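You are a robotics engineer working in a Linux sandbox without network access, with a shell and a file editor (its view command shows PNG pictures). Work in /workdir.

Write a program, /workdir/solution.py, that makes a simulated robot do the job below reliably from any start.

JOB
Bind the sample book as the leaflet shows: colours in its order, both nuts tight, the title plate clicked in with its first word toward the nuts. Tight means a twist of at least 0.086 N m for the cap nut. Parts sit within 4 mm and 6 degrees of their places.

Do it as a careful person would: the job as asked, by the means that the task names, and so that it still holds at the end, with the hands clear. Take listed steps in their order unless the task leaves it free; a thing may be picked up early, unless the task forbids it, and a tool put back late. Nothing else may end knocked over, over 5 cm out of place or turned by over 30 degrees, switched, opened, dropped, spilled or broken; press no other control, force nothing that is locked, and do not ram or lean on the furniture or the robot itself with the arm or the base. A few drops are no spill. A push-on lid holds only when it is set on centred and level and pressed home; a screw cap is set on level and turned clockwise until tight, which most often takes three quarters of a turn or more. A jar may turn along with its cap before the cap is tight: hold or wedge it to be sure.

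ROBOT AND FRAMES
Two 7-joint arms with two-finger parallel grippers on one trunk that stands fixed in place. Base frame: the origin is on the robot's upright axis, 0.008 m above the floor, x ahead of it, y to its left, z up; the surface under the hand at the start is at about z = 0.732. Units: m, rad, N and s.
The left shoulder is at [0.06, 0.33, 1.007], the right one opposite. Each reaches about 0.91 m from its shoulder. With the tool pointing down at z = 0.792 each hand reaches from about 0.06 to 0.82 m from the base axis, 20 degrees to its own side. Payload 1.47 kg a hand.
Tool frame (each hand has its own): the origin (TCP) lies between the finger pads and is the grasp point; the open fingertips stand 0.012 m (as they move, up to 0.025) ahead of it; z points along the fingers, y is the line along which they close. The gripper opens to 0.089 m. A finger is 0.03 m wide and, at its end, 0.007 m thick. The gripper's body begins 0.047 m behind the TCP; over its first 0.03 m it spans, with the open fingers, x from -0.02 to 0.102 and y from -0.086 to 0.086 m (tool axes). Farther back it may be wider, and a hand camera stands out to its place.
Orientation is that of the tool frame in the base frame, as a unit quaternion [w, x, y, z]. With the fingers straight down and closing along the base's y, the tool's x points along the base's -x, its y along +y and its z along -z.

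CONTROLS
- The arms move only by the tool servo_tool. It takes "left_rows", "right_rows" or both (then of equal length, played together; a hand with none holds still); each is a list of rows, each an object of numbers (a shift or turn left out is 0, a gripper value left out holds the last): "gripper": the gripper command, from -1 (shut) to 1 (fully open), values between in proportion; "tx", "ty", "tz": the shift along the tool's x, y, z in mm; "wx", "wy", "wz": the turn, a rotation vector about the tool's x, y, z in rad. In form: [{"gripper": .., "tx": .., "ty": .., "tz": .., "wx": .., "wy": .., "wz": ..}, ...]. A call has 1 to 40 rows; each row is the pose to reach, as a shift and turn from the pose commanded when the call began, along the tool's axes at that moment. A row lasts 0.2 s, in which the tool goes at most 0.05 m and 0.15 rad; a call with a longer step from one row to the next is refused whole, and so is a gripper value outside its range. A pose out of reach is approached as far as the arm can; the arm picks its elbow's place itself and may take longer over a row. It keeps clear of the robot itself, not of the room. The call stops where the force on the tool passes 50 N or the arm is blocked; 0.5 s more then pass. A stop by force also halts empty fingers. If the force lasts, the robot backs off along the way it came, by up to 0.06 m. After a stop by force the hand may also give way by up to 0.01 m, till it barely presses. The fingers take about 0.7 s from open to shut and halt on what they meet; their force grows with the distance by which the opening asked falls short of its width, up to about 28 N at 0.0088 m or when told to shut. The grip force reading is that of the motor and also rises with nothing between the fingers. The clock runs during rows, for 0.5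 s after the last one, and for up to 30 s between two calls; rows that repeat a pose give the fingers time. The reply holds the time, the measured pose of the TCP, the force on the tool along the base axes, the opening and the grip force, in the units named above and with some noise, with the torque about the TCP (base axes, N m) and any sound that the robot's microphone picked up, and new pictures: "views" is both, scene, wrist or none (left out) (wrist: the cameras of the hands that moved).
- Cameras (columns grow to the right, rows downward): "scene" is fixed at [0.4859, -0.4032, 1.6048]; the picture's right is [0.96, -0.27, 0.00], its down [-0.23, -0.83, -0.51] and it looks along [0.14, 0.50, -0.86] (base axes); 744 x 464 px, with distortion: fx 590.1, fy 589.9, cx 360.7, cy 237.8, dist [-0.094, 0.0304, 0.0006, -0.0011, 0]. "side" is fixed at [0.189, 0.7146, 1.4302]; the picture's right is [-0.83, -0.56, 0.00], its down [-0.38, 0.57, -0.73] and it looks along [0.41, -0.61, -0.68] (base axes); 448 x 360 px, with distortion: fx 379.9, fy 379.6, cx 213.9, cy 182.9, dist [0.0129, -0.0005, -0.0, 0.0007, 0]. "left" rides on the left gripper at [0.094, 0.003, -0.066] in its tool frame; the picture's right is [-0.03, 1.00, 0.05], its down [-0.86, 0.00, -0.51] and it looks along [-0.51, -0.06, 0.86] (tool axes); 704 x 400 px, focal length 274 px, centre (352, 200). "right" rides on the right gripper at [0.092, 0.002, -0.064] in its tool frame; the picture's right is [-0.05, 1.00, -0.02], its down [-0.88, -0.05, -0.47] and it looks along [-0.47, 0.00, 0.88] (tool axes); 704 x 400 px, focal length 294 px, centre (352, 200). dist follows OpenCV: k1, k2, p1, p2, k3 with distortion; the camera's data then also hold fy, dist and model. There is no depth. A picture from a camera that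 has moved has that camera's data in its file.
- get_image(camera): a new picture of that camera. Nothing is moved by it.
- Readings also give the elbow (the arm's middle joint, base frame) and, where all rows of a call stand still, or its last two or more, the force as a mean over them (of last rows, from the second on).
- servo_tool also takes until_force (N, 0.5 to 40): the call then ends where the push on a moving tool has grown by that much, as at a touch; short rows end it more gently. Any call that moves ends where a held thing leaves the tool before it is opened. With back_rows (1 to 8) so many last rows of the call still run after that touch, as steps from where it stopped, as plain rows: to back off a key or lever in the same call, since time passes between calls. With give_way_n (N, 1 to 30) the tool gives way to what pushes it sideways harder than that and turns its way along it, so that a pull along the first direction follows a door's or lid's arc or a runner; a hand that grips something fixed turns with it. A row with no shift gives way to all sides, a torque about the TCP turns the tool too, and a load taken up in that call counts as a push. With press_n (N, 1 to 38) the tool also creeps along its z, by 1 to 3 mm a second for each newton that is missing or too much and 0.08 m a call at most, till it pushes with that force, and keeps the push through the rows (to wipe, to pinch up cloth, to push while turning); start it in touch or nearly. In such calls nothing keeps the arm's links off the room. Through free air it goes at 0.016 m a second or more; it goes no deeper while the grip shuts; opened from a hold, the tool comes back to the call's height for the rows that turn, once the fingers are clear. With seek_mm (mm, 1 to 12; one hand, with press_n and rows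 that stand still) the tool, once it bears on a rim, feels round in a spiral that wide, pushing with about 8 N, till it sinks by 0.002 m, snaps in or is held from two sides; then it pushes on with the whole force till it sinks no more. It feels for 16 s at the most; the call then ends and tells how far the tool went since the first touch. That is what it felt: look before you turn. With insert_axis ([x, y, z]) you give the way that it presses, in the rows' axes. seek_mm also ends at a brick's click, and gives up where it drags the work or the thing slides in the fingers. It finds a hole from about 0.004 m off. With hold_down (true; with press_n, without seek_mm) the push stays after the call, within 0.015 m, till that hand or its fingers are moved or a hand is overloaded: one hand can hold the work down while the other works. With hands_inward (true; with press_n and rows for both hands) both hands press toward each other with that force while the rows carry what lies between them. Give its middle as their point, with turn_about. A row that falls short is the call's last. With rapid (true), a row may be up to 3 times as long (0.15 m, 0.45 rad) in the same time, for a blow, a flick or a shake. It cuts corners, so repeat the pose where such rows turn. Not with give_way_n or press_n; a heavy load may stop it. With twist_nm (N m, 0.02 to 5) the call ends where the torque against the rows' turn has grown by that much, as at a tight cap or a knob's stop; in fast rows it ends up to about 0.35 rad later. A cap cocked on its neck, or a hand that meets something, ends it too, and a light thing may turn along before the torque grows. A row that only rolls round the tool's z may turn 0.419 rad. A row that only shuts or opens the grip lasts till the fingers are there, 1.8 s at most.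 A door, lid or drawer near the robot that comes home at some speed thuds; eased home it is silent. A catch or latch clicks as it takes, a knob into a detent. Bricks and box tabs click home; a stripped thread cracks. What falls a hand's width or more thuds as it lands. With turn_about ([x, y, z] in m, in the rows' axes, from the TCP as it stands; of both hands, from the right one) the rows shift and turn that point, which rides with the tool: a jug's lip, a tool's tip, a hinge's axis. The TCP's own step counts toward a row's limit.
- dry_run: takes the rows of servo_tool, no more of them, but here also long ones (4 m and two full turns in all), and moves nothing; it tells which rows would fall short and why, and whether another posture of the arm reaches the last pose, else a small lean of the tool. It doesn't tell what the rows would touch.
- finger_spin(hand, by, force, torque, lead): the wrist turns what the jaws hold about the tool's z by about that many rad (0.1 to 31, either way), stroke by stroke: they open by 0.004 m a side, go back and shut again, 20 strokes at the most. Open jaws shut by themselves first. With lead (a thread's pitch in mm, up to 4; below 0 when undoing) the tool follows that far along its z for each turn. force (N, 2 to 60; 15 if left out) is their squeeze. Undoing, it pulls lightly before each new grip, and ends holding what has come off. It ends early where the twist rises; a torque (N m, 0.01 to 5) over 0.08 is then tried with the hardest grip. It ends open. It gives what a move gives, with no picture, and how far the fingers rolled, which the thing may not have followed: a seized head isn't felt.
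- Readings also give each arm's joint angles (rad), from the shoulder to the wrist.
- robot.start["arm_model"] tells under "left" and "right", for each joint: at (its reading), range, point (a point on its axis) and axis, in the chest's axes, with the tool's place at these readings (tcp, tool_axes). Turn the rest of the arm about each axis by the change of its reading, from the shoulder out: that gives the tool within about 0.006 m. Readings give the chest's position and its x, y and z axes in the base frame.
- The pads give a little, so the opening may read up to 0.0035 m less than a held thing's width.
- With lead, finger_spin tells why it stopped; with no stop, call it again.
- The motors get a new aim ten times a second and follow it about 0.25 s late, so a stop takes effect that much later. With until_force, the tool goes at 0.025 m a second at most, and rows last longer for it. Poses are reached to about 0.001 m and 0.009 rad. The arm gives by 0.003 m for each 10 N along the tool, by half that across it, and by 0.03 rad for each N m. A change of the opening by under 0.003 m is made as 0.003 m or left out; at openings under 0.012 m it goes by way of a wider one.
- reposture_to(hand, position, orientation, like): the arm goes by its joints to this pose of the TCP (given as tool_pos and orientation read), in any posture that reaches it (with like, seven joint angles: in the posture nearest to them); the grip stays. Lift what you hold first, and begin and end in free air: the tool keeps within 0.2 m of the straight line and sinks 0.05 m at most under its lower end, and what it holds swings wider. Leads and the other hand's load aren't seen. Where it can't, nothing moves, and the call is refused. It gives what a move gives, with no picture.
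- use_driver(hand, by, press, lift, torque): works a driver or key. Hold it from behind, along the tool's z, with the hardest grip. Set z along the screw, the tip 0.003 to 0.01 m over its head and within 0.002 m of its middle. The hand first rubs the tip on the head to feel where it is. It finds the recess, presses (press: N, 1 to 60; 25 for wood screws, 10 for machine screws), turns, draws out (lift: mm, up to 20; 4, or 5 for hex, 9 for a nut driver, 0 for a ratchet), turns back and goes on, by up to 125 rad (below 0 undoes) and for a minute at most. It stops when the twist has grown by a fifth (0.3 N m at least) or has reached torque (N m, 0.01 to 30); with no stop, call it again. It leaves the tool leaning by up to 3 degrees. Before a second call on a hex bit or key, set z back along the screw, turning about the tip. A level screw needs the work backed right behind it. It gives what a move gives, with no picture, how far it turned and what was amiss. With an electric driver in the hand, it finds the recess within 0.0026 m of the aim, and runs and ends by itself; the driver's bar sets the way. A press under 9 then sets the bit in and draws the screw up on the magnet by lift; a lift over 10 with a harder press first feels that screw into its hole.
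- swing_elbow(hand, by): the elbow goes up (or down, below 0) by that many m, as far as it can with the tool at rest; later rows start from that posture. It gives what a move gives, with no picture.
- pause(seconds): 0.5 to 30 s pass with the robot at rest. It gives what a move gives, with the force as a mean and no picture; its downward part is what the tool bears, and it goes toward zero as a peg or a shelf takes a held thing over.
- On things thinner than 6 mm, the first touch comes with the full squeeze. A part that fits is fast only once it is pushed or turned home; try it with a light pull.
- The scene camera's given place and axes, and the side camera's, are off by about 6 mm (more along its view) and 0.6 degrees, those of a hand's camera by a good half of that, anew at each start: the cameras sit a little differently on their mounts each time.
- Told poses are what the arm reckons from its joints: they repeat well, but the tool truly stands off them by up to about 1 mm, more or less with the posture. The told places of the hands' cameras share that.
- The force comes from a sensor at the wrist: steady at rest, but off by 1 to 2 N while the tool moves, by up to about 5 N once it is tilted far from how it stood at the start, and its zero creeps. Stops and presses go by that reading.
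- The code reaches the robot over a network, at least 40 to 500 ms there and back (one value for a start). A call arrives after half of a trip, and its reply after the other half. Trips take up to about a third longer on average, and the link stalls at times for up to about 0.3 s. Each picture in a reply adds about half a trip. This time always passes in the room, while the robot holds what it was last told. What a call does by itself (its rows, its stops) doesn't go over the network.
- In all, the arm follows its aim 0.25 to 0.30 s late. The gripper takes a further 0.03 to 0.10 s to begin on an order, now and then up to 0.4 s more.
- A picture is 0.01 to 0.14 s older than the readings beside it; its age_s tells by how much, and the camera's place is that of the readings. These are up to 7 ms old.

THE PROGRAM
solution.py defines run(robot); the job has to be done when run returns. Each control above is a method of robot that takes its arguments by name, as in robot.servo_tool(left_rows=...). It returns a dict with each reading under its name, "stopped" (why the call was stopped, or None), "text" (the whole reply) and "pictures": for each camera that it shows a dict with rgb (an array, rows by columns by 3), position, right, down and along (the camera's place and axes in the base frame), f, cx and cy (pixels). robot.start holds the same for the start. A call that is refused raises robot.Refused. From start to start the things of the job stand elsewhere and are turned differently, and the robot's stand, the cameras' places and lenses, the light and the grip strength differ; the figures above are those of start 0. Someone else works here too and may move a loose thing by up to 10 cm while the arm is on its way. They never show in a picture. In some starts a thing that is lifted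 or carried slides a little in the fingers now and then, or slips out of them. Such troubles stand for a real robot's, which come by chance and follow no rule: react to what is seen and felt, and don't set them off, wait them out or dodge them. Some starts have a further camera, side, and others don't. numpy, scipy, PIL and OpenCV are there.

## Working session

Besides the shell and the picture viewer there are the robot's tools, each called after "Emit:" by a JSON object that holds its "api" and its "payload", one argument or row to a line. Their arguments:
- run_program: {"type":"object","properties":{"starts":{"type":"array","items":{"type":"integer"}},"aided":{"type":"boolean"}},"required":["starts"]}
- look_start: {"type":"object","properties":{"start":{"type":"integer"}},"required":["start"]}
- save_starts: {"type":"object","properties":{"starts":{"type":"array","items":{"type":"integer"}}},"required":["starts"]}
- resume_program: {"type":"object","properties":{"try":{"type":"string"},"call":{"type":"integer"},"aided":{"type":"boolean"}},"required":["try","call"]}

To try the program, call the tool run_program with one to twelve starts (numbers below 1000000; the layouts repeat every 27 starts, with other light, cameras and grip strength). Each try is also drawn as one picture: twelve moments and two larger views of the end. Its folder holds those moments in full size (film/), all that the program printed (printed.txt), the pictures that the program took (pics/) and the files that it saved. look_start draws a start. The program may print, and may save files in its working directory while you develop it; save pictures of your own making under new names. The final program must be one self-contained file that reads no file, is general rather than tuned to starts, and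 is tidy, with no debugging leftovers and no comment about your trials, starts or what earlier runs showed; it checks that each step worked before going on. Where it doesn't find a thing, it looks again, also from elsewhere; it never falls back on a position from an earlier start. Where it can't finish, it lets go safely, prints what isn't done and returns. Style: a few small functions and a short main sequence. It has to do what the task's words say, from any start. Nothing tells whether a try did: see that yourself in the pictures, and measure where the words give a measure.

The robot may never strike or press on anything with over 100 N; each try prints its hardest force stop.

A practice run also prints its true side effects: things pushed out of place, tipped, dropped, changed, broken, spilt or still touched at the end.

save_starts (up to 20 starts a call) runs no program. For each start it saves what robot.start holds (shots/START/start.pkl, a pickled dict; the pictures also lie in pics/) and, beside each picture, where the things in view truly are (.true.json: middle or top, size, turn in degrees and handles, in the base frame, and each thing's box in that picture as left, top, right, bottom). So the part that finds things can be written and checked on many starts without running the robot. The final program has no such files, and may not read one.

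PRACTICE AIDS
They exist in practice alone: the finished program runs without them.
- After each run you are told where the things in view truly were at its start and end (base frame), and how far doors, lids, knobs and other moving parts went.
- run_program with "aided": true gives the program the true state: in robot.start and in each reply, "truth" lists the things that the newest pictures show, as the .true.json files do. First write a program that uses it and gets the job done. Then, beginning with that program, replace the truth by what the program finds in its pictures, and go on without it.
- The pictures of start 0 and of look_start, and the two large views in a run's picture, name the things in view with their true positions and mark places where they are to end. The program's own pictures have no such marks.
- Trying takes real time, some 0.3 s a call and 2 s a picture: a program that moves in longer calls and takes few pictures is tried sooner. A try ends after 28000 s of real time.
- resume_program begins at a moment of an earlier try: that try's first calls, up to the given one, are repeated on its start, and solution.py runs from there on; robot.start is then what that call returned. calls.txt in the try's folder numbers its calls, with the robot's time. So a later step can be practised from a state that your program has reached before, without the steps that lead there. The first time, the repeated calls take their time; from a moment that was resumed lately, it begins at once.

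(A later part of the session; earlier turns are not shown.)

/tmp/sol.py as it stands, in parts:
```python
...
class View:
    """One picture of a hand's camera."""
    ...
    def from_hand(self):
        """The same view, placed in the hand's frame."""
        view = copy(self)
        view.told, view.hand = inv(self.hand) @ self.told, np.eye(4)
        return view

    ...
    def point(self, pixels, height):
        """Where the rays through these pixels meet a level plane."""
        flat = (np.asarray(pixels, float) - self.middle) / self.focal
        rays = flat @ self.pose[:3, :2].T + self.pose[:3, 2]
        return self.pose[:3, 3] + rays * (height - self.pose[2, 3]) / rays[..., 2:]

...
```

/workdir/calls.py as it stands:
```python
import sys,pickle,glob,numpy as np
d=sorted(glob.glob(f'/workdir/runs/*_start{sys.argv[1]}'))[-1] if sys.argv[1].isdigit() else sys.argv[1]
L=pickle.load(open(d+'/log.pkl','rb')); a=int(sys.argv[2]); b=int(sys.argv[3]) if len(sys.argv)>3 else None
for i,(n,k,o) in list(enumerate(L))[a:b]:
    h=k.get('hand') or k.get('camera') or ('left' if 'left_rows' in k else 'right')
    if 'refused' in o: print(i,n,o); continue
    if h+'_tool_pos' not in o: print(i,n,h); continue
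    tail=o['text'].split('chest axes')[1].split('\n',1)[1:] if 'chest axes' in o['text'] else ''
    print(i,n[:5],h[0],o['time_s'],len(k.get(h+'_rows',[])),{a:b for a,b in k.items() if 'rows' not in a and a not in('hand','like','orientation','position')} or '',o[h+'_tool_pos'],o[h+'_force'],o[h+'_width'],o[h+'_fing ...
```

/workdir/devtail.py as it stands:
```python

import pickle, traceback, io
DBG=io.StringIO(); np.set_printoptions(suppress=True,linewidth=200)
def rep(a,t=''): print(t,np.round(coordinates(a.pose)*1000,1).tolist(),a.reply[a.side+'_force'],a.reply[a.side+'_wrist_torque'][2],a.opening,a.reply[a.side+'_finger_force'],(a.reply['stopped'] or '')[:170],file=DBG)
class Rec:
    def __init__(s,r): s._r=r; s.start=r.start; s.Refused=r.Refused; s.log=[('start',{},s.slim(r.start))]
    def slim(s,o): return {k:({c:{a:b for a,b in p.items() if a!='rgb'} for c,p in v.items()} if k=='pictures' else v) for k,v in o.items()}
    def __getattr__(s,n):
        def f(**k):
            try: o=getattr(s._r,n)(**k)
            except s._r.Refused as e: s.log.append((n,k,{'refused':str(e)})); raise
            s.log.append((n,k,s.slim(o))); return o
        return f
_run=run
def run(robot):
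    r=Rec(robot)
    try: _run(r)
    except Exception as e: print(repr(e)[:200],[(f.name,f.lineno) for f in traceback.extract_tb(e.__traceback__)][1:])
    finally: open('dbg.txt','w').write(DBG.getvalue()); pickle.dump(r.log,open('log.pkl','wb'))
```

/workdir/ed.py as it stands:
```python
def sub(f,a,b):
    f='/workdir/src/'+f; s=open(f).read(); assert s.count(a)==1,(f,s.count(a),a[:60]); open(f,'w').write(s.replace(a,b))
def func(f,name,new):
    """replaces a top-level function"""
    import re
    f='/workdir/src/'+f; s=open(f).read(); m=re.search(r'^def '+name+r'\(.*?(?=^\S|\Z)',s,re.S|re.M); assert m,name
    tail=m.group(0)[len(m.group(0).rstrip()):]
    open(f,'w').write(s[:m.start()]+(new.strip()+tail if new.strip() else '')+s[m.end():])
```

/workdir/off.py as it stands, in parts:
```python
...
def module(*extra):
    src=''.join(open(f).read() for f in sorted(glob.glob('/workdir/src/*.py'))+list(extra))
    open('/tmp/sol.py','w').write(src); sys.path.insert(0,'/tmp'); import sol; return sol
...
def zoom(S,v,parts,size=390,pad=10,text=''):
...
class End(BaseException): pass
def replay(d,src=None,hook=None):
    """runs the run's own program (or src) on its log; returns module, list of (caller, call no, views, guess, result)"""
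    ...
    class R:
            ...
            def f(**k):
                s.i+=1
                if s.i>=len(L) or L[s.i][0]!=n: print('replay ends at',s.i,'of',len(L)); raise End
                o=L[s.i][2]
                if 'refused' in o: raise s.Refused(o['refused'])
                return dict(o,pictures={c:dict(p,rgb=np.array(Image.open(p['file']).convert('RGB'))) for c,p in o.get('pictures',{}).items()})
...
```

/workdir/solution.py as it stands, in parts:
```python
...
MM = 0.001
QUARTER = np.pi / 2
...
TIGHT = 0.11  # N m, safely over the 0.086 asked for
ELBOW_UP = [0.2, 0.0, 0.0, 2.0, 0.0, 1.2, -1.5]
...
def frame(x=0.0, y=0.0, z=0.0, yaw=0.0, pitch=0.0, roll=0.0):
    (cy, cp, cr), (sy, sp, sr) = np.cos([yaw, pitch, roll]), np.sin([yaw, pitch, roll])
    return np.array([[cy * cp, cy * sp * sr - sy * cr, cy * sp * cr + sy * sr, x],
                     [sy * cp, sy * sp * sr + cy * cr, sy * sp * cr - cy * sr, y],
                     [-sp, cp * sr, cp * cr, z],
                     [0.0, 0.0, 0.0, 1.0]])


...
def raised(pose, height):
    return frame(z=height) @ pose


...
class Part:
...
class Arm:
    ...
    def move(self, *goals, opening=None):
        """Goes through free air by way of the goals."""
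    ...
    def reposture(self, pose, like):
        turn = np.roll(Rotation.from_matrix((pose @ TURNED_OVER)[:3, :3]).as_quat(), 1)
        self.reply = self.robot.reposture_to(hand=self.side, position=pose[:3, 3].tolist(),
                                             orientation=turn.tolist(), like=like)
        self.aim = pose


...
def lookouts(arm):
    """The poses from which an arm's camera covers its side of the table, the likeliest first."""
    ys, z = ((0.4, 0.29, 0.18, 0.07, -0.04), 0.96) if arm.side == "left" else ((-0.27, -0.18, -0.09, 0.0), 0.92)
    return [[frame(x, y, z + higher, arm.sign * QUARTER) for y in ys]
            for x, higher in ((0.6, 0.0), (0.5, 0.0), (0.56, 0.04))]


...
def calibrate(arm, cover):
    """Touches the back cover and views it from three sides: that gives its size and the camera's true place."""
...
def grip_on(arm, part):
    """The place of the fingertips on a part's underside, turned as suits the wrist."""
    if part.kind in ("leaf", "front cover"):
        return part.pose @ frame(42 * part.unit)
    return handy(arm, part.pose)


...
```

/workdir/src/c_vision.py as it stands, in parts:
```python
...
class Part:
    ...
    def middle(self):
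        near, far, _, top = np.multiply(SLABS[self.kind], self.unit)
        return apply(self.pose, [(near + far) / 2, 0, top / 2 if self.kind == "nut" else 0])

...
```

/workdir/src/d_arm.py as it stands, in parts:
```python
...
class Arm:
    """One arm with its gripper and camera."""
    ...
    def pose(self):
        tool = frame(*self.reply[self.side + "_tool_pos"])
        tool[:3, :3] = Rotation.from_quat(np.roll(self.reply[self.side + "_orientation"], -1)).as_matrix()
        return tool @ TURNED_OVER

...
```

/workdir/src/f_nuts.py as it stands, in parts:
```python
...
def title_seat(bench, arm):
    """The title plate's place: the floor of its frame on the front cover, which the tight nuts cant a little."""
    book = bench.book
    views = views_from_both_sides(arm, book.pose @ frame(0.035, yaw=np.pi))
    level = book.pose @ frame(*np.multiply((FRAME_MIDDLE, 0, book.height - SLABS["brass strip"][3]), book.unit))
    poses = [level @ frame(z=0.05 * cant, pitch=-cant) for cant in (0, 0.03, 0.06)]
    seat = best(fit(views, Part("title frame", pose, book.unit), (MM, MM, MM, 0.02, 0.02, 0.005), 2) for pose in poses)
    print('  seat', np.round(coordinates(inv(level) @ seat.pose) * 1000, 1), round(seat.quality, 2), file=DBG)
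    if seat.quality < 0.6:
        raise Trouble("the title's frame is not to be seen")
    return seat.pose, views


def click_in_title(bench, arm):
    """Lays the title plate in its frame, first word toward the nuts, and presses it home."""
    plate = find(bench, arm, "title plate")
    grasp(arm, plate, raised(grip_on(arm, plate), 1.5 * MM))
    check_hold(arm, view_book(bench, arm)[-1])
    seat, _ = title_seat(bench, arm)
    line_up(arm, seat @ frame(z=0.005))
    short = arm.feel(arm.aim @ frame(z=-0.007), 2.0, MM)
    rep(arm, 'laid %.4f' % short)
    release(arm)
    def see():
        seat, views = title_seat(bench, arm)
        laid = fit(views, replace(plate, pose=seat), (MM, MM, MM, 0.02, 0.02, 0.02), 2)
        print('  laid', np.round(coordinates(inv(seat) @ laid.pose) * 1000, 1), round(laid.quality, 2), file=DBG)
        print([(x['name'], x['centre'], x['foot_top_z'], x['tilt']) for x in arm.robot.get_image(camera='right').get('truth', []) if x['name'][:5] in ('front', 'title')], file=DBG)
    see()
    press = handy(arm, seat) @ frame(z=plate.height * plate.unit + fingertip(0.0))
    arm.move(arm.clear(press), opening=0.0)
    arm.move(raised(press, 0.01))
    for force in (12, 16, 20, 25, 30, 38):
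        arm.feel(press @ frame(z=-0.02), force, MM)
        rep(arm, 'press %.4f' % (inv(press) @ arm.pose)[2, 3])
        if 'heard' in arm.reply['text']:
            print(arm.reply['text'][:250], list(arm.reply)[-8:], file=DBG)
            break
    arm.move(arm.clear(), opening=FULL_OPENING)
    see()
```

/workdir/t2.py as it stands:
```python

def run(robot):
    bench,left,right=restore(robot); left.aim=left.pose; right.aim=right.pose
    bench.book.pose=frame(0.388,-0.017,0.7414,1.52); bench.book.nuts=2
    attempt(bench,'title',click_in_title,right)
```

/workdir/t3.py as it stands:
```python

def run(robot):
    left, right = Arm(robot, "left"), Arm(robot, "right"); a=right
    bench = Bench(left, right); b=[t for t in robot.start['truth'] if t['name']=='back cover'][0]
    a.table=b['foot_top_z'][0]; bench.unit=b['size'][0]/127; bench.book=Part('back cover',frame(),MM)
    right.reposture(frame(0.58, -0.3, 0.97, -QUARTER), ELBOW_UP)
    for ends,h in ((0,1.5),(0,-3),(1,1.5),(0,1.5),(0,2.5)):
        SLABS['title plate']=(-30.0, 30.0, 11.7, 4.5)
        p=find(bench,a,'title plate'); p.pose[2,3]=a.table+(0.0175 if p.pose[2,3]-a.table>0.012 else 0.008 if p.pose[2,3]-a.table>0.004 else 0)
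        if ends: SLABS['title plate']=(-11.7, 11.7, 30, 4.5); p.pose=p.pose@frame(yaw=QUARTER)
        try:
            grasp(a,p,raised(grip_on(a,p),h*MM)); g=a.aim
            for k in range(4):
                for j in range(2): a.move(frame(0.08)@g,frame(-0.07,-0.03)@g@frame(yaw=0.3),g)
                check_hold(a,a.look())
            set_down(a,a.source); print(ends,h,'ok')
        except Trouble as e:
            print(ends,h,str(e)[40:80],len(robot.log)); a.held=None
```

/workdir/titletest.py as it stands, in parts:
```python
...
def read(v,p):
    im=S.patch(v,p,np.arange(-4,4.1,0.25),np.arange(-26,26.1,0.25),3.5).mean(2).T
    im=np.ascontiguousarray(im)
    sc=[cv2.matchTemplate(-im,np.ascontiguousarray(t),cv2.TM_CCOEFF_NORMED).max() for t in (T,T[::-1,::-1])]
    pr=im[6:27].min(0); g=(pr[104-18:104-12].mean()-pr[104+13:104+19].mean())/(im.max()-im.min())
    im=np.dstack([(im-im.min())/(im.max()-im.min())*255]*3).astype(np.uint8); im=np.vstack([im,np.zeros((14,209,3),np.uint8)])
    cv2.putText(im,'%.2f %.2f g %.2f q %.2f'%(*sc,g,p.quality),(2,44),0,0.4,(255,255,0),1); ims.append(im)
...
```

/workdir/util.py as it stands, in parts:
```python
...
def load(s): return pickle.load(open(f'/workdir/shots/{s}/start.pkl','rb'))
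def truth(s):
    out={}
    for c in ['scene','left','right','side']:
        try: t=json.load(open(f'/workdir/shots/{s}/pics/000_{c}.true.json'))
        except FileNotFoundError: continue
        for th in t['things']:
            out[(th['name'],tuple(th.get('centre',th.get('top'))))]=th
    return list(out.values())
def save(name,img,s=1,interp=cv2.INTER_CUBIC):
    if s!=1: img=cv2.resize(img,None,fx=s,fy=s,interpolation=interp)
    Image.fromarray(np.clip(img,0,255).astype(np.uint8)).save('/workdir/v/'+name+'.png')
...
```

```bash
cd /workdir && for d in $(ls -d runs/* | tail -2); do grep -v survey $d/dbg.txt | cut -c1-90; done
```

```text
found title plate None [ 0.6064 -0.1665  0.7605] 88.7 0.98
  grasp [   0.1    0.2  -26.  3138.8    1.4    1.4] -0.0004 21.9 [0.1, -0.3, 0.4]
  held [   2.9    0.2  -25.6 3141.6   27.     0.1] 0.95
  held [   2.8    0.3  -25.6 3141.    29.4    0.3] 0.93
found title plate None [ 0.5493 -0.1841  0.744 ] 85.1 0.96
found title plate None [ 0.5492 -0.1839  0.7444] 85.1 0.96
  grasp [  0.1  -0.4 -22.    1.6   0.1   2. ] -0.0005 22.8 [-0.3, -0.3, 0.1]
  held [  4.   -0.4 -21.8   1.   -6.   -2.2] 0.67
  held [  4.5  -0.5 -22.    0.8  -9.1  -2. ] 0.64
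  held [  4.4  -0.4 -22.1   1.2  -9.7  -2. ] 0.67
  held [  4.4  -0.4 -22.2   1.7  -9.5  -2.9] 0.71
found title plate None [ 0.5497 -0.1831  0.7442] 85.4 0.96
found title plate None [ 0.5496 -0.1831  0.7443] 85.3 0.96
found title plate None [ 0.5935 -0.1591  0.7497] -118.5 0.99
found title plate None [ 0.5941 -0.1587  0.7496] -118.1 0.98
found title plate None [ 0.5942 -0.1585  0.75  ] -117.9 0.98
  grasp [ -0.2   0.1 -22.4   0.8   9.2   3.9] -0.0007 26.9 [0.0, -0.1, -0.3]
  held [ -4.9   0.1 -22.1   0.9 117.3  -0.8] 0.22
```

```bash
cd /workdir && python - <<'E'
s=open('t3.py').read()
s=s.replace('''    right.reposture(frame(0.58, -0.3, 0.97, -QUARTER), ELBOW_UP)
''','''    right.reposture(frame(0.58, -0.3, 0.97, -QUARTER), ELBOW_UP); left.reposture(lookouts(left)[0][0], ELBOW_UP)
    c=Part('back cover',frame(*b['centre'][:2],a.table,np.radians(b['yaw']))@frame(-0.0528),bench.unit)
    a.move(frame(0.55,-0.05,0.95,-QUARTER)); calibrate(a,c)
''').replace('((0,1.5),(0,-3),(1,1.5),(0,1.5),(0,2.5))','((1,-3),(1,1.5),(0,-3),(0,1.5),(0,1.5))')
open('t3.py','w').write(s)
from util import *
print([(s,t['centre'][:2]) for s in range(40) for t in truth(s) if t['name']=='back cover' and np.hypot(t['centre'][0]-0.06,t['centre'][1]+0.33)<0.67])
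E
cat src/*.py t3.py devtail.py > solution.py
```

```text
[(1, [0.58, 0.079]), (7, [0.554, 0.102]), (10, [0.636, -0.015]), (12, [0.575, 0.051]), (13, [0.61, 0.024]), (18, [0.577, 0.07]), (19, [0.581, 0.07]), (21, [0.611, -0.093]), (23, [0.554, 0.111]), (26, [0.545, 0.016]), (28, [0.58, 0.079]), (34, [0.554, 0.102]), (37, [0.636, -0.015]), (39, [0.575, 0.051])]
```

Emit:
{"api": "run_program", "payload": {
  "starts": [1,12,13],
  "aided": true
}}

```text
start 1: the program ran to its end; ended at 288 s after 156 calls; force stops 0; side effects: book title was dropped, not set down; picture: runs/029_start1/film.png
truly, at the start (base frame, m): back cover middle [0.58, 0.079, 0.767], turned 142.0 degrees; green sample leaf middle [0.684, 0.254, 0.761], turned 75.0 degrees; spacer middle [0.701, -0.055, 0.76], turned -81.0 degrees; red sample leaf middle [0.548, 0.443, 0.761], turned 61.0 degrees; spacer middle [0.699, -0.103, 0.76], turned -100.0 degrees; blue sample leaf middle [0.708, 0.418, 0.761], turned -93.0 degrees; spacer middle [0.696, -0.147, 0.76], turned -101.0 degrees; yellow sample leaf middle [0.603, 0.263, 0.761], turned -112.0 degrees; spacer middle [0.681, -0.202, 0.76], turned -107.0 degrees; purple sample leaf middle [0.625, 0.429, 0.761], turned 70.0 degrees; spacer middle [0.785, -0.061, 0.76], turned -96.0 degrees; orange sample leaf middle [0.781, 0.409, 0.761], turned -98.0 degrees; spacer middle [0.781, -0.106, 0.76], turned -65.0 degrees; black sample leaf middle [0.53, 0.273, 0.761], turned 62.0 degrees; spacer middle [0.771, -0.156, 0.76], turned 95.0 degrees; front cover middle [0.766, 0.248, 0.761], turned -106.0 degrees
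truly, at the end (base frame, m): back cover middle [0.58, 0.079, 0.767], turned 142.0 degrees; green sample leaf middle [0.684, 0.254, 0.761], turned 75.0 degrees; spacer middle [0.701, -0.055, 0.76], turned -81.0 degrees; red sample leaf middle [0.548, 0.443, 0.761], turned 61.0 degrees; spacer middle [0.699, -0.103, 0.76], turned -100.0 degrees; blue sample leaf middle [0.708, 0.418, 0.761], turned -93.0 degrees; spacer middle [0.696, -0.147, 0.76], turned -101.0 degrees; yellow sample leaf middle [0.603, 0.263, 0.761], turned -112.0 degrees; spacer middle [0.681, -0.202, 0.76], turned -107.0 degrees; purple sample leaf middle [0.625, 0.429, 0.761], turned 70.0 degrees; spacer middle [0.785, -0.061, 0.76], turned -96.0 degrees; orange sample leaf middle [0.781, 0.409, 0.761], turned -98.0 degrees; spacer middle [0.781, -0.106, 0.76], turned -65.0 degrees; black sample leaf middle [0.53, 0.273, 0.761], turned 62.0 degrees; spacer middle [0.771, -0.156, 0.76], turned 95.0 degrees; front cover middle [0.766, 0.248, 0.761], turned -106.0 degrees
1 -3 ok
1 1.5 ok
0 -3 ok
0 1.5 ok
0 1.5  8 (right hand): the held thing left the 157

start 12: the program ran to its end; ended at 230 s after 122 calls; force stops 0; side effects: book title is still touched; picture: runs/029_start12/film.png
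truly, at the start (base frame, m): back cover middle [0.575, 0.051, 0.762], turned -36.0 degrees; green sample leaf middle [0.652, 0.232, 0.756], turned 79.0 degrees; spacer middle [0.648, -0.118, 0.755], turned 96.0 degrees; red sample leaf middle [0.624, 0.407, 0.756], turned 66.0 degrees; spacer middle [0.639, -0.161, 0.755], turned -93.0 degrees; blue sample leaf middle [0.58, 0.254, 0.756], turned 83.0 degrees; spacer middle [0.629, -0.218, 0.755], turned 70.0 degrees; yellow sample leaf middle [0.723, 0.208, 0.756], turned 74.0 degrees; spacer middle [0.613, -0.265, 0.755], turned -91.0 degrees; purple sample leaf middle [0.848, 0.326, 0.756], turned 60.0 degrees; spacer middle [0.731, -0.134, 0.755], turned -117.0 degrees; orange sample leaf middle [0.801, 0.182, 0.756], turned 60.0 degrees; spacer middle [0.721, -0.188, 0.755], turned -105.0 degrees; black sample leaf middle [0.698, 0.38, 0.756], turned -111.0 degrees; spacer middle [0.712, -0.23, 0.755], turned 101.0 degrees; front cover middle [0.773, 0.352, 0.757], turned -112.0 degrees
truly, at the end (base frame, m): back cover middle [0.575, 0.051, 0.762], turned -36.0 degrees; green sample leaf middle [0.652, 0.232, 0.756], turned 79.0 degrees; spacer middle [0.648, -0.118, 0.755], turned 96.0 degrees; red sample leaf middle [0.624, 0.407, 0.756], turned 66.0 degrees; spacer middle [0.639, -0.161, 0.755], turned -93.0 degrees; blue sample leaf middle [0.58, 0.254, 0.756], turned 83.0 degrees; spacer middle [0.63, -0.218, 0.755], turned 70.0 degrees; yellow sample leaf middle [0.723, 0.208, 0.756], turned 74.0 degrees; spacer middle [0.613, -0.264, 0.755], turned -91.0 degrees; purple sample leaf middle [0.848, 0.326, 0.756], turned 60.0 degrees; spacer middle [0.731, -0.133, 0.755], turned -117.0 degrees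; orange sample leaf middle [0.801, 0.182, 0.756], turned 60.0 degrees; spacer middle [0.722, -0.187, 0.755], turned -105.0 degrees; black sample leaf middle [0.698, 0.38, 0.756], turned -111.0 degrees; spacer middle [0.712, -0.23, 0.755], turned 101.0 degrees; front cover middle [0.773, 0.352, 0.757], turned -112.0 degrees
1 -3 ok
1 1.5 late 63
0 -3 ok
0 1.5 late 108
0 1.5 late 123

start 13: the program ran to its end; ended at 259 s after 133 calls; force stops 0; side effects: book spine board is still touched; picture: runs/029_start13/film.png
truly, at the start (base frame, m): back cover middle [0.61, 0.024, 0.774], turned -51.0 degrees; green sample leaf middle [0.586, 0.351, 0.767], turned 80.0 degrees; spacer middle [0.627, -0.154, 0.768], turned 84.0 degrees; red sample leaf middle [0.622, 0.192, 0.767], turned 82.0 degrees; spacer middle [0.622, -0.202, 0.768], turned -119.0 degrees; blue sample leaf middle [0.73, 0.321, 0.767], turned 82.0 degrees; spacer middle [0.611, -0.254, 0.768], turned -84.0 degrees; yellow sample leaf middle [0.767, 0.153, 0.767], turned -101.0 degrees; spacer middle [0.606, -0.303, 0.768], turned 61.0 degrees; purple sample leaf middle [0.803, 0.3, 0.767], turned -98.0 degrees; spacer middle [0.707, -0.16, 0.768], turned -78.0 degrees; orange sample leaf middle [0.699, 0.17, 0.767], turned 78.0 degrees; spacer middle [0.696, -0.313, 0.768], turned 119.0 degrees; black sample leaf middle [0.545, 0.213, 0.767], turned 66.0 degrees; spacer middle [0.696, -0.258, 0.768], turned 63.0 degrees; front cover middle [0.655, 0.336, 0.768], turned -94.0 degrees
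truly, at the end (base frame, m): back cover middle [0.61, 0.024, 0.774], turned -51.0 degrees; green sample leaf middle [0.586, 0.351, 0.767], turned 80.0 degrees; spacer middle [0.627, -0.154, 0.767], turned 84.0 degrees; red sample leaf middle [0.622, 0.192, 0.767], turned 82.0 degrees; spacer middle [0.622, -0.202, 0.767], turned -119.0 degrees; blue sample leaf middle [0.73, 0.321, 0.767], turned 82.0 degrees; spacer middle [0.612, -0.254, 0.767], turned -84.0 degrees; yellow sample leaf middle [0.767, 0.153, 0.767], turned -101.0 degrees; spacer middle [0.606, -0.303, 0.767], turned 61.0 degrees; purple sample leaf middle [0.803, 0.3, 0.767], turned -98.0 degrees; spacer middle [0.708, -0.16, 0.767], turned -78.0 degrees; orange sample leaf middle [0.699, 0.17, 0.767], turned 78.0 degrees; spacer middle [0.696, -0.313, 0.767], turned 119.0 degrees; black sample leaf middle [0.545, 0.213, 0.767], turned 66.0 degrees; spacer middle [0.697, -0.258, 0.767], turned 63.0 degrees; front cover middle [0.655, 0.336, 0.768], turned -94.0 degrees
1 -3 ok
1 1.5 ok
0 -3 ok
0 1.5  4 (right hand): the held thing left the 122
0 1.5 le plate 134
```

```bash
cd /workdir && for d in $(ls -d runs/* | tail -3); do echo $d; grep -v -e survey -e found $d/dbg.txt | awk '/held/{n++; if(n%4!=0&&n%4!=1) next} /grasp/{n=0} {print}' | cut -c1-90 | tr -s ' '; done
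```

```text
runs/029_start1
calib right 0.7415 [ 0.1 -2.2 3.4 1.9 -3.2 -7.3] 1.0097 0.89 [0.5799 0.0789 0.7415]
 grasp [ -0.3 -0.5 -17.5 -3.5 0. 2. ] -0.0005 21.5 [-0.1, -0.1, 0.3]
 held [ 1.3 0.2 -19.2 3.6 2.3 -3.5] 0.94
 held [ 1.5 -0.1 -19.2 1.4 -0.7 -6.1] 0.95
 grasp [ -0.2 -0.3 -22.4 0.4 -4. 4. ] -0.0005 22.2 [-0.1, -0.2, 0.0]
 held [ 1.8 -0.1 -23.7 -0.2 -10.9 -0.4] 0.94
 held [ 2.1 -0.1 -23.7 -1.3 -19.2 -1.9] 0.93
 grasp [ -0.7 -0.2 -22.3 3139.5 -1.4 4.3] -0.0004 21.9 [-0.2, -0.3, 0.3]
 held [ -0.4 0.3 -22.6 -3141.3 3.7 1.2] 0.76
 held [ 0.5 0.4 -23.4 -3128.8 10.1 2.2] 0.81
 grasp [ -0. 0. -26.4 3140.3 0.1 5.7] -0.0004 21.6 [0.1, -0.1, 0.2]
 held [ 0.2 0.3 -27.1 -3137.1 5.6 1.2] 0.78
 held [ 1.2 0.3 -27.8 -3133.5 16.9 3.5] 0.88
 grasp [ -0.1 0.4 -26.5 -3141.4 -4.2 4.3] -0.0004 22.3 [0.0, -0.1, 0.3]
 held [ 0.1 0.2 -27.2 -3137.4 4.7 0.4] 0.74
runs/029_start12
calib right 0.7376 [ 2.1 1.5 2.3 0.5 -1.7 0.8] 0.9713 0.88 [0.5753 0.0514 0.7376]
 grasp [ 0.5 -0.3 -18.3 -6.8 2. -0.3] -0.0006 27.5 [-0.1, 0.2, -0.1]
 held [ 1.8 -0.2 -20.2 0.8 8.1 -0.4] 0.87
 held [ 2.8 0.1 -20.8 1.1 0.1 0.4] 0.86
 grasp [ 0.1 -0.7 -22.7 -0.4 2.3 1.7] -0.0085 0.1 [0.1, 0.2, 0.3]
 grasp [ -0.3 -0.2 -21.4 3139.8 -2.8 0.4] -0.0003 27.6 [0.0, 0.2, 0.4]
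 held [ -1.4 -0.2 -22.6 -3140.9 -1.7 0.4] 0.73
 held [ -0.3 -0.4 -23.9 3135.5 10.3 -0.2] 0.85
 grasp [ 0.3 -1.3 -28.2 3140.5 2.4 6.8] -0.0094 0.1 [0.4, 0.7, 4.2]
 grasp [ -0.1 -0.8 -28.1 3139.9 0.8 5.6] -0.0088 0.0 [0.0, -0.2, 3.4]
runs/029_start13
calib right 0.7489 [-2.5 4.6 2.6 -4.8 -2.2 -4.2] 0.9652 0.9 [0.6099 0.0234 0.7489]
 grasp [ 1.1 -0.4 -18.4 3137.7 -3.9 0.7] -0.0005 27.2 [0.3, 0.2, 0.2]
 held [ 2.7 0.1 -20.1 -3138.8 -4.1 1.9] 0.93
 held [ 2.9 -0.2 -20.5 -3138.8 1.6 3.4] 0.93
 grasp [ 0.4 0. -23.1 3138.8 2.3 1.6] -0.0005 27.5 [0.1, 0.1, 0.1]
 held [ 1.7 0.1 -24.3 -3139.6 2.3 1.2] 0.89
 held [ 2.2 -0.1 -24.6 -3139.1 10.6 3.4] 0.89
 grasp [ -0.3 0.1 -21.6 -2.4 -2.8 0.5] -0.0002 27.6 [-0.4, 0.4, 0.2]
 held [ -0.3 -0.1 -22. 3.1 1.2 0.1] 0.76
 held [ 0. 0.3 -22.9 3.3 -4.8 0.7] 0.69
 grasp [ -0.5 0.2 -26.5 -0.7 -5.6 1. ] -0.0004 27.5 [0.3, 0.1, 0.0]
```

```bash
cd /workdir && python - <<'E'
from ed import *
sub('f_nuts.py','raised(grip_on(arm, plate), 1.5 * MM)','raised(grip_on(arm, plate), -0.002)')
E
cat src/*.py restore.py t2.py devtail.py > solution.py; cat > d.sh <<'E'
#!/bin/bash
# d.sh [dir] [pattern]
d=${1:-$(ls -d runs/* | tail -1)}; [ -d "$d" ] || d=$(ls -d runs/*_start$1 | tail -1)
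grep -E "${2:-.}" $d/dbg.txt | grep -v settle | sed 's/stopped in row.*/STOP/; s/the twist at the wrist rose to the torque asked for/TIGHT/; s/np.float32//g' | tr -s ' ' | cut -c1-${3:-200}
E
chmod +x d.sh
```

```text
(no output)
```

Emit:
{"api": "resume_program", "payload": {
  "try": "024_start1",
  "call": 571,
  "aided": true
}}

```text
start 1: the program ran to its end; ended at 1521 s after 109 calls; force stops 0; side effects: none; picture: runs/030_start1/film.png
truly, at the start (base frame, m): back cover middle [0.58, 0.079, 0.767], turned 142.0 degrees; green sample leaf middle [0.684, 0.254, 0.761], turned 75.0 degrees; spacer middle [0.701, -0.055, 0.76], turned -81.0 degrees; red sample leaf middle [0.548, 0.443, 0.761], turned 61.0 degrees; spacer middle [0.699, -0.103, 0.76], turned -100.0 degrees; blue sample leaf middle [0.708, 0.418, 0.761], turned -93.0 degrees; spacer middle [0.696, -0.147, 0.76], turned -101.0 degrees; yellow sample leaf middle [0.603, 0.263, 0.761], turned -112.0 degrees; spacer middle [0.681, -0.202, 0.76], turned -107.0 degrees; purple sample leaf middle [0.625, 0.429, 0.761], turned 70.0 degrees; spacer middle [0.785, -0.061, 0.76], turned -96.0 degrees; orange sample leaf middle [0.781, 0.409, 0.761], turned -98.0 degrees; spacer middle [0.781, -0.106, 0.76], turned -65.0 degrees; black sample leaf middle [0.53, 0.273, 0.761], turned 62.0 degrees; spacer middle [0.771, -0.156, 0.76], turned 95.0 degrees; front cover middle [0.766, 0.248, 0.761], turned -106.0 degrees
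truly, at the end (base frame, m): back cover middle [0.39, 0.037, 0.767], turned 87.0 degrees; green sample leaf middle [0.391, 0.036, 0.747], turned 87.0 degrees; red sample leaf middle [0.39, 0.036, 0.752], turned 88.0 degrees; blue sample leaf middle [0.391, 0.036, 0.757], turned 87.0 degrees; yellow sample leaf middle [0.39, 0.036, 0.762], turned 87.0 degrees; purple sample leaf middle [0.391, 0.036, 0.767], turned 87.0 degrees; orange sample leaf middle [0.39, 0.036, 0.773], turned 87.0 degrees; black sample leaf middle [0.391, 0.036, 0.778], turned 87.0 degrees; front cover middle [0.391, 0.036, 0.784], turned 87.0 degrees; spine bar middle [0.388, -0.017, 0.783], turned -93.0 degrees; cap nut middle [0.405, -0.017, 0.792], turned 77.0 degrees; cap nut middle [0.37, -0.016, 0.792], turned -17.0 degrees; title plate middle [0.391, 0.05, 0.789], turned 87.0 degrees; leaf board middle [0.655, 0.342, 0.75], turned -97.0 degrees; spine parts board middle [0.692, -0.125, 0.75], turned -97.0 degrees; sample book leaflet middle [0.943, 0.117, 0.869], turned -86.0 degrees
title: the title's frame is not to be seen
title: no title plate is to be seen
title: no title plate is to be seen
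title: no title plate is to be seen
```

```bash
cd /workdir && ./d.sh "" . 400
```

```text
== title 1329.3 1
survey right [('ti', (0.98))]
found title plate None [ 0.6037 -0.1655 0.7578] 88.0 0.97
 grasp [ -0.5 -0.7 -22.6 3140.9 -1.3 4.3] -0.0004 22.1 [0.5, -0.1, 0.5]
 book 2 [ 387.8 -16.9 741.4 1522.5] 0.75
 held [ 0. 0.3 -22.6 -3137.1 6.4 0.5] 0.89
 seat [ -0.3 -0.1 4. -0.6 -58.8 -0. ] 0.99
 held [ 0.3 0.3 -23. -3135.8 5.4 1. ] 0.91
laid 0.0056 [390.9, 48.1, 812.0, -1625.8, 62.4, 6.8] [0.4, -0.2, 0.8] -0.02 0.0232 21.8 STOP
 seat [ -0.1 -0. 3.9 -0.6 -63.7 -0.3] 0.45
!! title: the title's frame is not to be seen 33
== title 1378.4 35
survey right []
survey right []
survey right []
!! title: no title plate is to be seen 59
== title 1425.6 60
survey right []
survey right []
survey right []
!! title: no title plate is to be seen 84
== title 1472.6 85
survey right []
survey right []
survey right []
!! title: no title plate is to be seen 109
```

```bash
cd /workdir && python - <<'E'
from ed import *
sub('f_nuts.py','seat.quality < 0.6','seat.quality < 0.3')
E
cat src/*.py restore.py t2.py devtail.py > solution.py
```

```text
(no output)
```

Emit:
{"api": "resume_program", "payload": {
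  "try": "024_start1",
  "call": 571,
  "aided": true
}}

```text
start 1: the program ran to its end; ended at 1505 s after 100 calls; force stops 0; side effects: none; picture: runs/031_start1/film.png
truly, at the start (base frame, m): back cover middle [0.58, 0.079, 0.767], turned 142.0 degrees; green sample leaf middle [0.684, 0.254, 0.761], turned 75.0 degrees; spacer middle [0.701, -0.055, 0.76], turned -81.0 degrees; red sample leaf middle [0.548, 0.443, 0.761], turned 61.0 degrees; spacer middle [0.699, -0.103, 0.76], turned -100.0 degrees; blue sample leaf middle [0.708, 0.418, 0.761], turned -93.0 degrees; spacer middle [0.696, -0.147, 0.76], turned -101.0 degrees; yellow sample leaf middle [0.603, 0.263, 0.761], turned -112.0 degrees; spacer middle [0.681, -0.202, 0.76], turned -107.0 degrees; purple sample leaf middle [0.625, 0.429, 0.761], turned 70.0 degrees; spacer middle [0.785, -0.061, 0.76], turned -96.0 degrees; orange sample leaf middle [0.781, 0.409, 0.761], turned -98.0 degrees; spacer middle [0.781, -0.106, 0.76], turned -65.0 degrees; black sample leaf middle [0.53, 0.273, 0.761], turned 62.0 degrees; spacer middle [0.771, -0.156, 0.76], turned 95.0 degrees; front cover middle [0.766, 0.248, 0.761], turned -106.0 degrees
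truly, at the end (base frame, m): back cover middle [0.396, 0.039, 0.767], turned 83.0 degrees; green sample leaf middle [0.397, 0.038, 0.747], turned 82.0 degrees; red sample leaf middle [0.396, 0.038, 0.752], turned 83.0 degrees; blue sample leaf middle [0.396, 0.038, 0.757], turned 82.0 degrees; yellow sample leaf middle [0.396, 0.038, 0.762], turned 83.0 degrees; purple sample leaf middle [0.397, 0.038, 0.767], turned 82.0 degrees; orange sample leaf middle [0.396, 0.038, 0.773], turned 83.0 degrees; black sample leaf middle [0.397, 0.038, 0.778], turned 83.0 degrees; front cover middle [0.397, 0.038, 0.784], turned 82.0 degrees; spine bar middle [0.39, -0.015, 0.783], turned -97.0 degrees; cap nut middle [0.407, -0.016, 0.792], turned 73.0 degrees; cap nut middle [0.372, -0.012, 0.792], turned -21.0 degrees; title plate middle [0.398, 0.052, 0.788], turned 83.0 degrees; leaf board middle [0.655, 0.342, 0.75], turned -97.0 degrees; spine parts board middle [0.692, -0.125, 0.75], turned -97.0 degrees; sample book leaflet middle [0.943, 0.117, 0.869], turned -86.0 degrees
title: the title's frame is not to be seen
title: no title plate is to be seen
title: the right arm fell short (out of reach)
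title: no title plate is to be seen
```

```bash
cd /workdir && ./d.sh "" . 500 | tail -n +8; python - <<'E'
from off import *
S,F=replay(sorted(glob.glob('runs/*'))[-1])
G=[f for f in F if f[0].startswith('see')]
save('a',tile([zoom(S,v,[f[4]],size=330,pad=25) for f in G for v in f[2]],4))
E
```

```text
 held [ 1.3 0.3 -23.3 -3135.5 13.2 2.1] 0.95
laid 0.0049 [391.1, 48.5, 812.0, -1620.2, 70.8, 3.9] [0.4, 0.0, 0.6] -0.02 0.0232 21.7 STOP
 seat [ -0.1 -0.2 3.8 0.6 -57.7 -0.4] 0.45
 laid [ 0.3 0.1 1.9 1. 7.9 -7.9] 0.98
[('front cover', [0.391, 0.036, 0.784], [0.777, 0.79], 4), ('title plate', [0.391, 0.049, 0.789], [0.785, 0.793], 4)]
press 0.0017 [391.5, 48.2, 815.6, -1620.2, 55.3, 2.9] [0.6, -0.2, 2.1] -0.03 0.0 22.4 STOP
press 0.0015 [391.2, 48.2, 815.4, -1620.2, 55.3, 5.7] [0.7, -0.2, 3.1] -0.03 0.0 22.0 STOP
press 0.0015 [391.5, 48.3, 815.4, -1620.1, 61.1, 8.4] [0.4, -1.7, 4.9] -0.02 0.0 22.3 STOP
press 0.0001 [391.4, 48.4, 814.0, -1623.2, 55.2, -0.0] [0.1, -3.0, 5.6] 0.0 0.0 21.5 STOP
time_s: 1393.9
left_tool_pos: [0.5499, 0.2999, 0.9189]
left_orientation: [0.002, 0.708, -0.707, 0.0]
left_force: [0.2, 0.4, -1.0]
left_wrist_torque: [-0.08, 0.05, -0.01]
left_width: 0.0
left_finger_force: 23.0
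left_joint angles: [0.188, 0.122, -0.133 ['right_elbow', "right joints allow a turn about the tool's z of", 'chest position', 'chest axes', 'heard', 'STOP
 seat [ 0.4 -0.4 1.2 5.6 -23.8 0.2] 0.23
!! title: the title's frame is not to be seen 47
== title 1402.9 49
survey right []
survey right []
survey right []
!! title: no title plate is to be seen 73
== title 1452.9 74
!! title: the right arm fell short (out of reach) 75
== title 1456.1 76
survey right []
survey right []
survey right []
!! title: no title plate is to be seen 100
title: the title's frame is not to be seen
title: no title plate is to be seen
title: the right arm fell short (out of reach)
title: no title plate is to be seen
```

View /workdir/v/a.png

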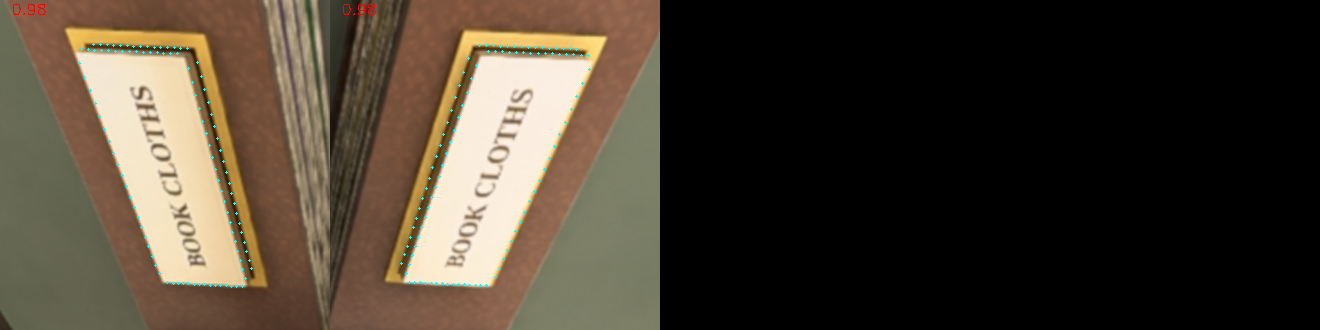

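```bash
cd /workdir && python calls.py runs/031_start1 72 77 300| cut -c1-300; python - <<'E'
import pickle
L=pickle.load(open('runs/031_start1/log.pkl','rb'))
for i,(n,k,o) in enumerate(L):
    if 'heard' in o: print(i,repr(o['heard']))
print(L[74][1]); print(L[73][2]['right_orientation'],L[74][2]['right_orientation'],L[74][2]['right_joint angles'])
E
```

```text
72 get_image right
73 servo r 1452.9 11  [0.5502, -0.2985, 0.9161] [0.4, -0.1, 0.6] 0.0888 0.1  
74 servo r 1454.5 5  [0.6005, -0.2683, 0.9152] [0.6, 0.0, 0.4] 0.0888 0.0  
75 servo r 1456.1 5  [0.5498, -0.2996, 0.9201] [0.6, 0.0, 0.7] 0.0888 0.0  
76 servo r 1457.7 5  [0.6002, -0.2694, 0.9203] [0.3, -0.2, 0.3] 0.0888 0.1  
41 'snap'
{'right_rows': [{'tx': 0.0, 'ty': 0.0, 'tz': 0.0, 'wx': 0.0, 'wy': 0.0, 'wz': 0.0, 'gripper': 1.0}, {'tx': 14.999999999999957, 'ty': 24.99999999999991, 'tz': 0.0, 'wx': 0.0, 'wy': 0.0, 'wz': 0.0}, {'tx': 29.99999999999997, 'ty': 49.99999999999993, 'tz': 0.0, 'wx': 0.0, 'wy': 0.0, 'wz': 0.0}, {'tx': 29.99999999999997, 'ty': 49.99999999999993, 'tz': 0.0, 'wx': 0.0, 'wy': 0.0, 'wz': 0.0}, {'tx': 29.99999999999997, 'ty': 49.99999999999993, 'tz': 0.0, 'wx': 0.0, 'wy': 0.0, 'wz': 0.0}]}
[-0.004, 0.706, 0.708, -0.001] [-0.004, 0.706, 0.708, -0.001] [0.258, 0.3, -0.164, 1.813, 0.063, 1.038, -1.504]
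```

```bash
cd /workdir && python - <<'E'
from off import *
from util import load
np.set_printoptions(suppress=True,linewidth=200,precision=1)
S=module(); R={'left':[],'right':[]}
for s in range(40):
    st=load(s)
    for h in R:
        A=S.Arm(types.SimpleNamespace(start=st),h); v=S.View(st['pictures'][h],A).from_hand()
        e=v.pose[:3,3]; top=v.point([v.middle[0],0],e[2]-1)-e
        R[h].append(np.r_[e*1000,np.degrees(np.arctan(top[0])),v.focal,v.middle])
for h in R: print(h,np.min(R[h],0),np.max(R[h],0),R[h][1]); print(np.array(R[h])[:,3])
E
```

```text
left [-94.   -5.8  61.9 -10.3 265.6 351.5 199.5] [-83.7   6.8  68.7   2.9 334.5 351.5 199.5] [-90.9   2.5  64.8  -9.2 271.1 351.5 199.5]
[ -5.2  -9.2  -2.3  -4.   -0.8   0.1  -1.3  -5.   -4.3  -4.6  -1.   -1.9  -4.3  -2.6  -1.   -5.8  -1.5   0.1  -2.5  -0.7  -1.8  -3.7  -4.3  -1.7  -3.6   0.3  -3.5  -6.1  -0.  -10.3   2.9   1.2  -5.1
   0.9   0.7  -7.8  -3.3  -1.1  -3.3  -1.7]
right [-95.5  -4.6  63.1  -9.2 263.4 351.5 199.5] [-84.1   6.2  70.    4.7 334.6 351.5 199.5] [-88.2   3.   68.    1.8 324.  351.5 199.5]
[-6.1  1.8 -7.1  0.5 -4.3 -3.6  3.5  1.8 -3.8 -1.  -3.2 -2.1  0.5 -3.5 -6.6 -1.4  0.8 -2.2 -9.2  0.7  4.7  2.9 -4.  -5.9 -6.9  3.1 -7.3 -1.5  0.4 -0.3 -5.4 -2.4 -1.  -6.6 -2.3 -6.3  2.2  2.9 -1.2
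 -5.4]
```

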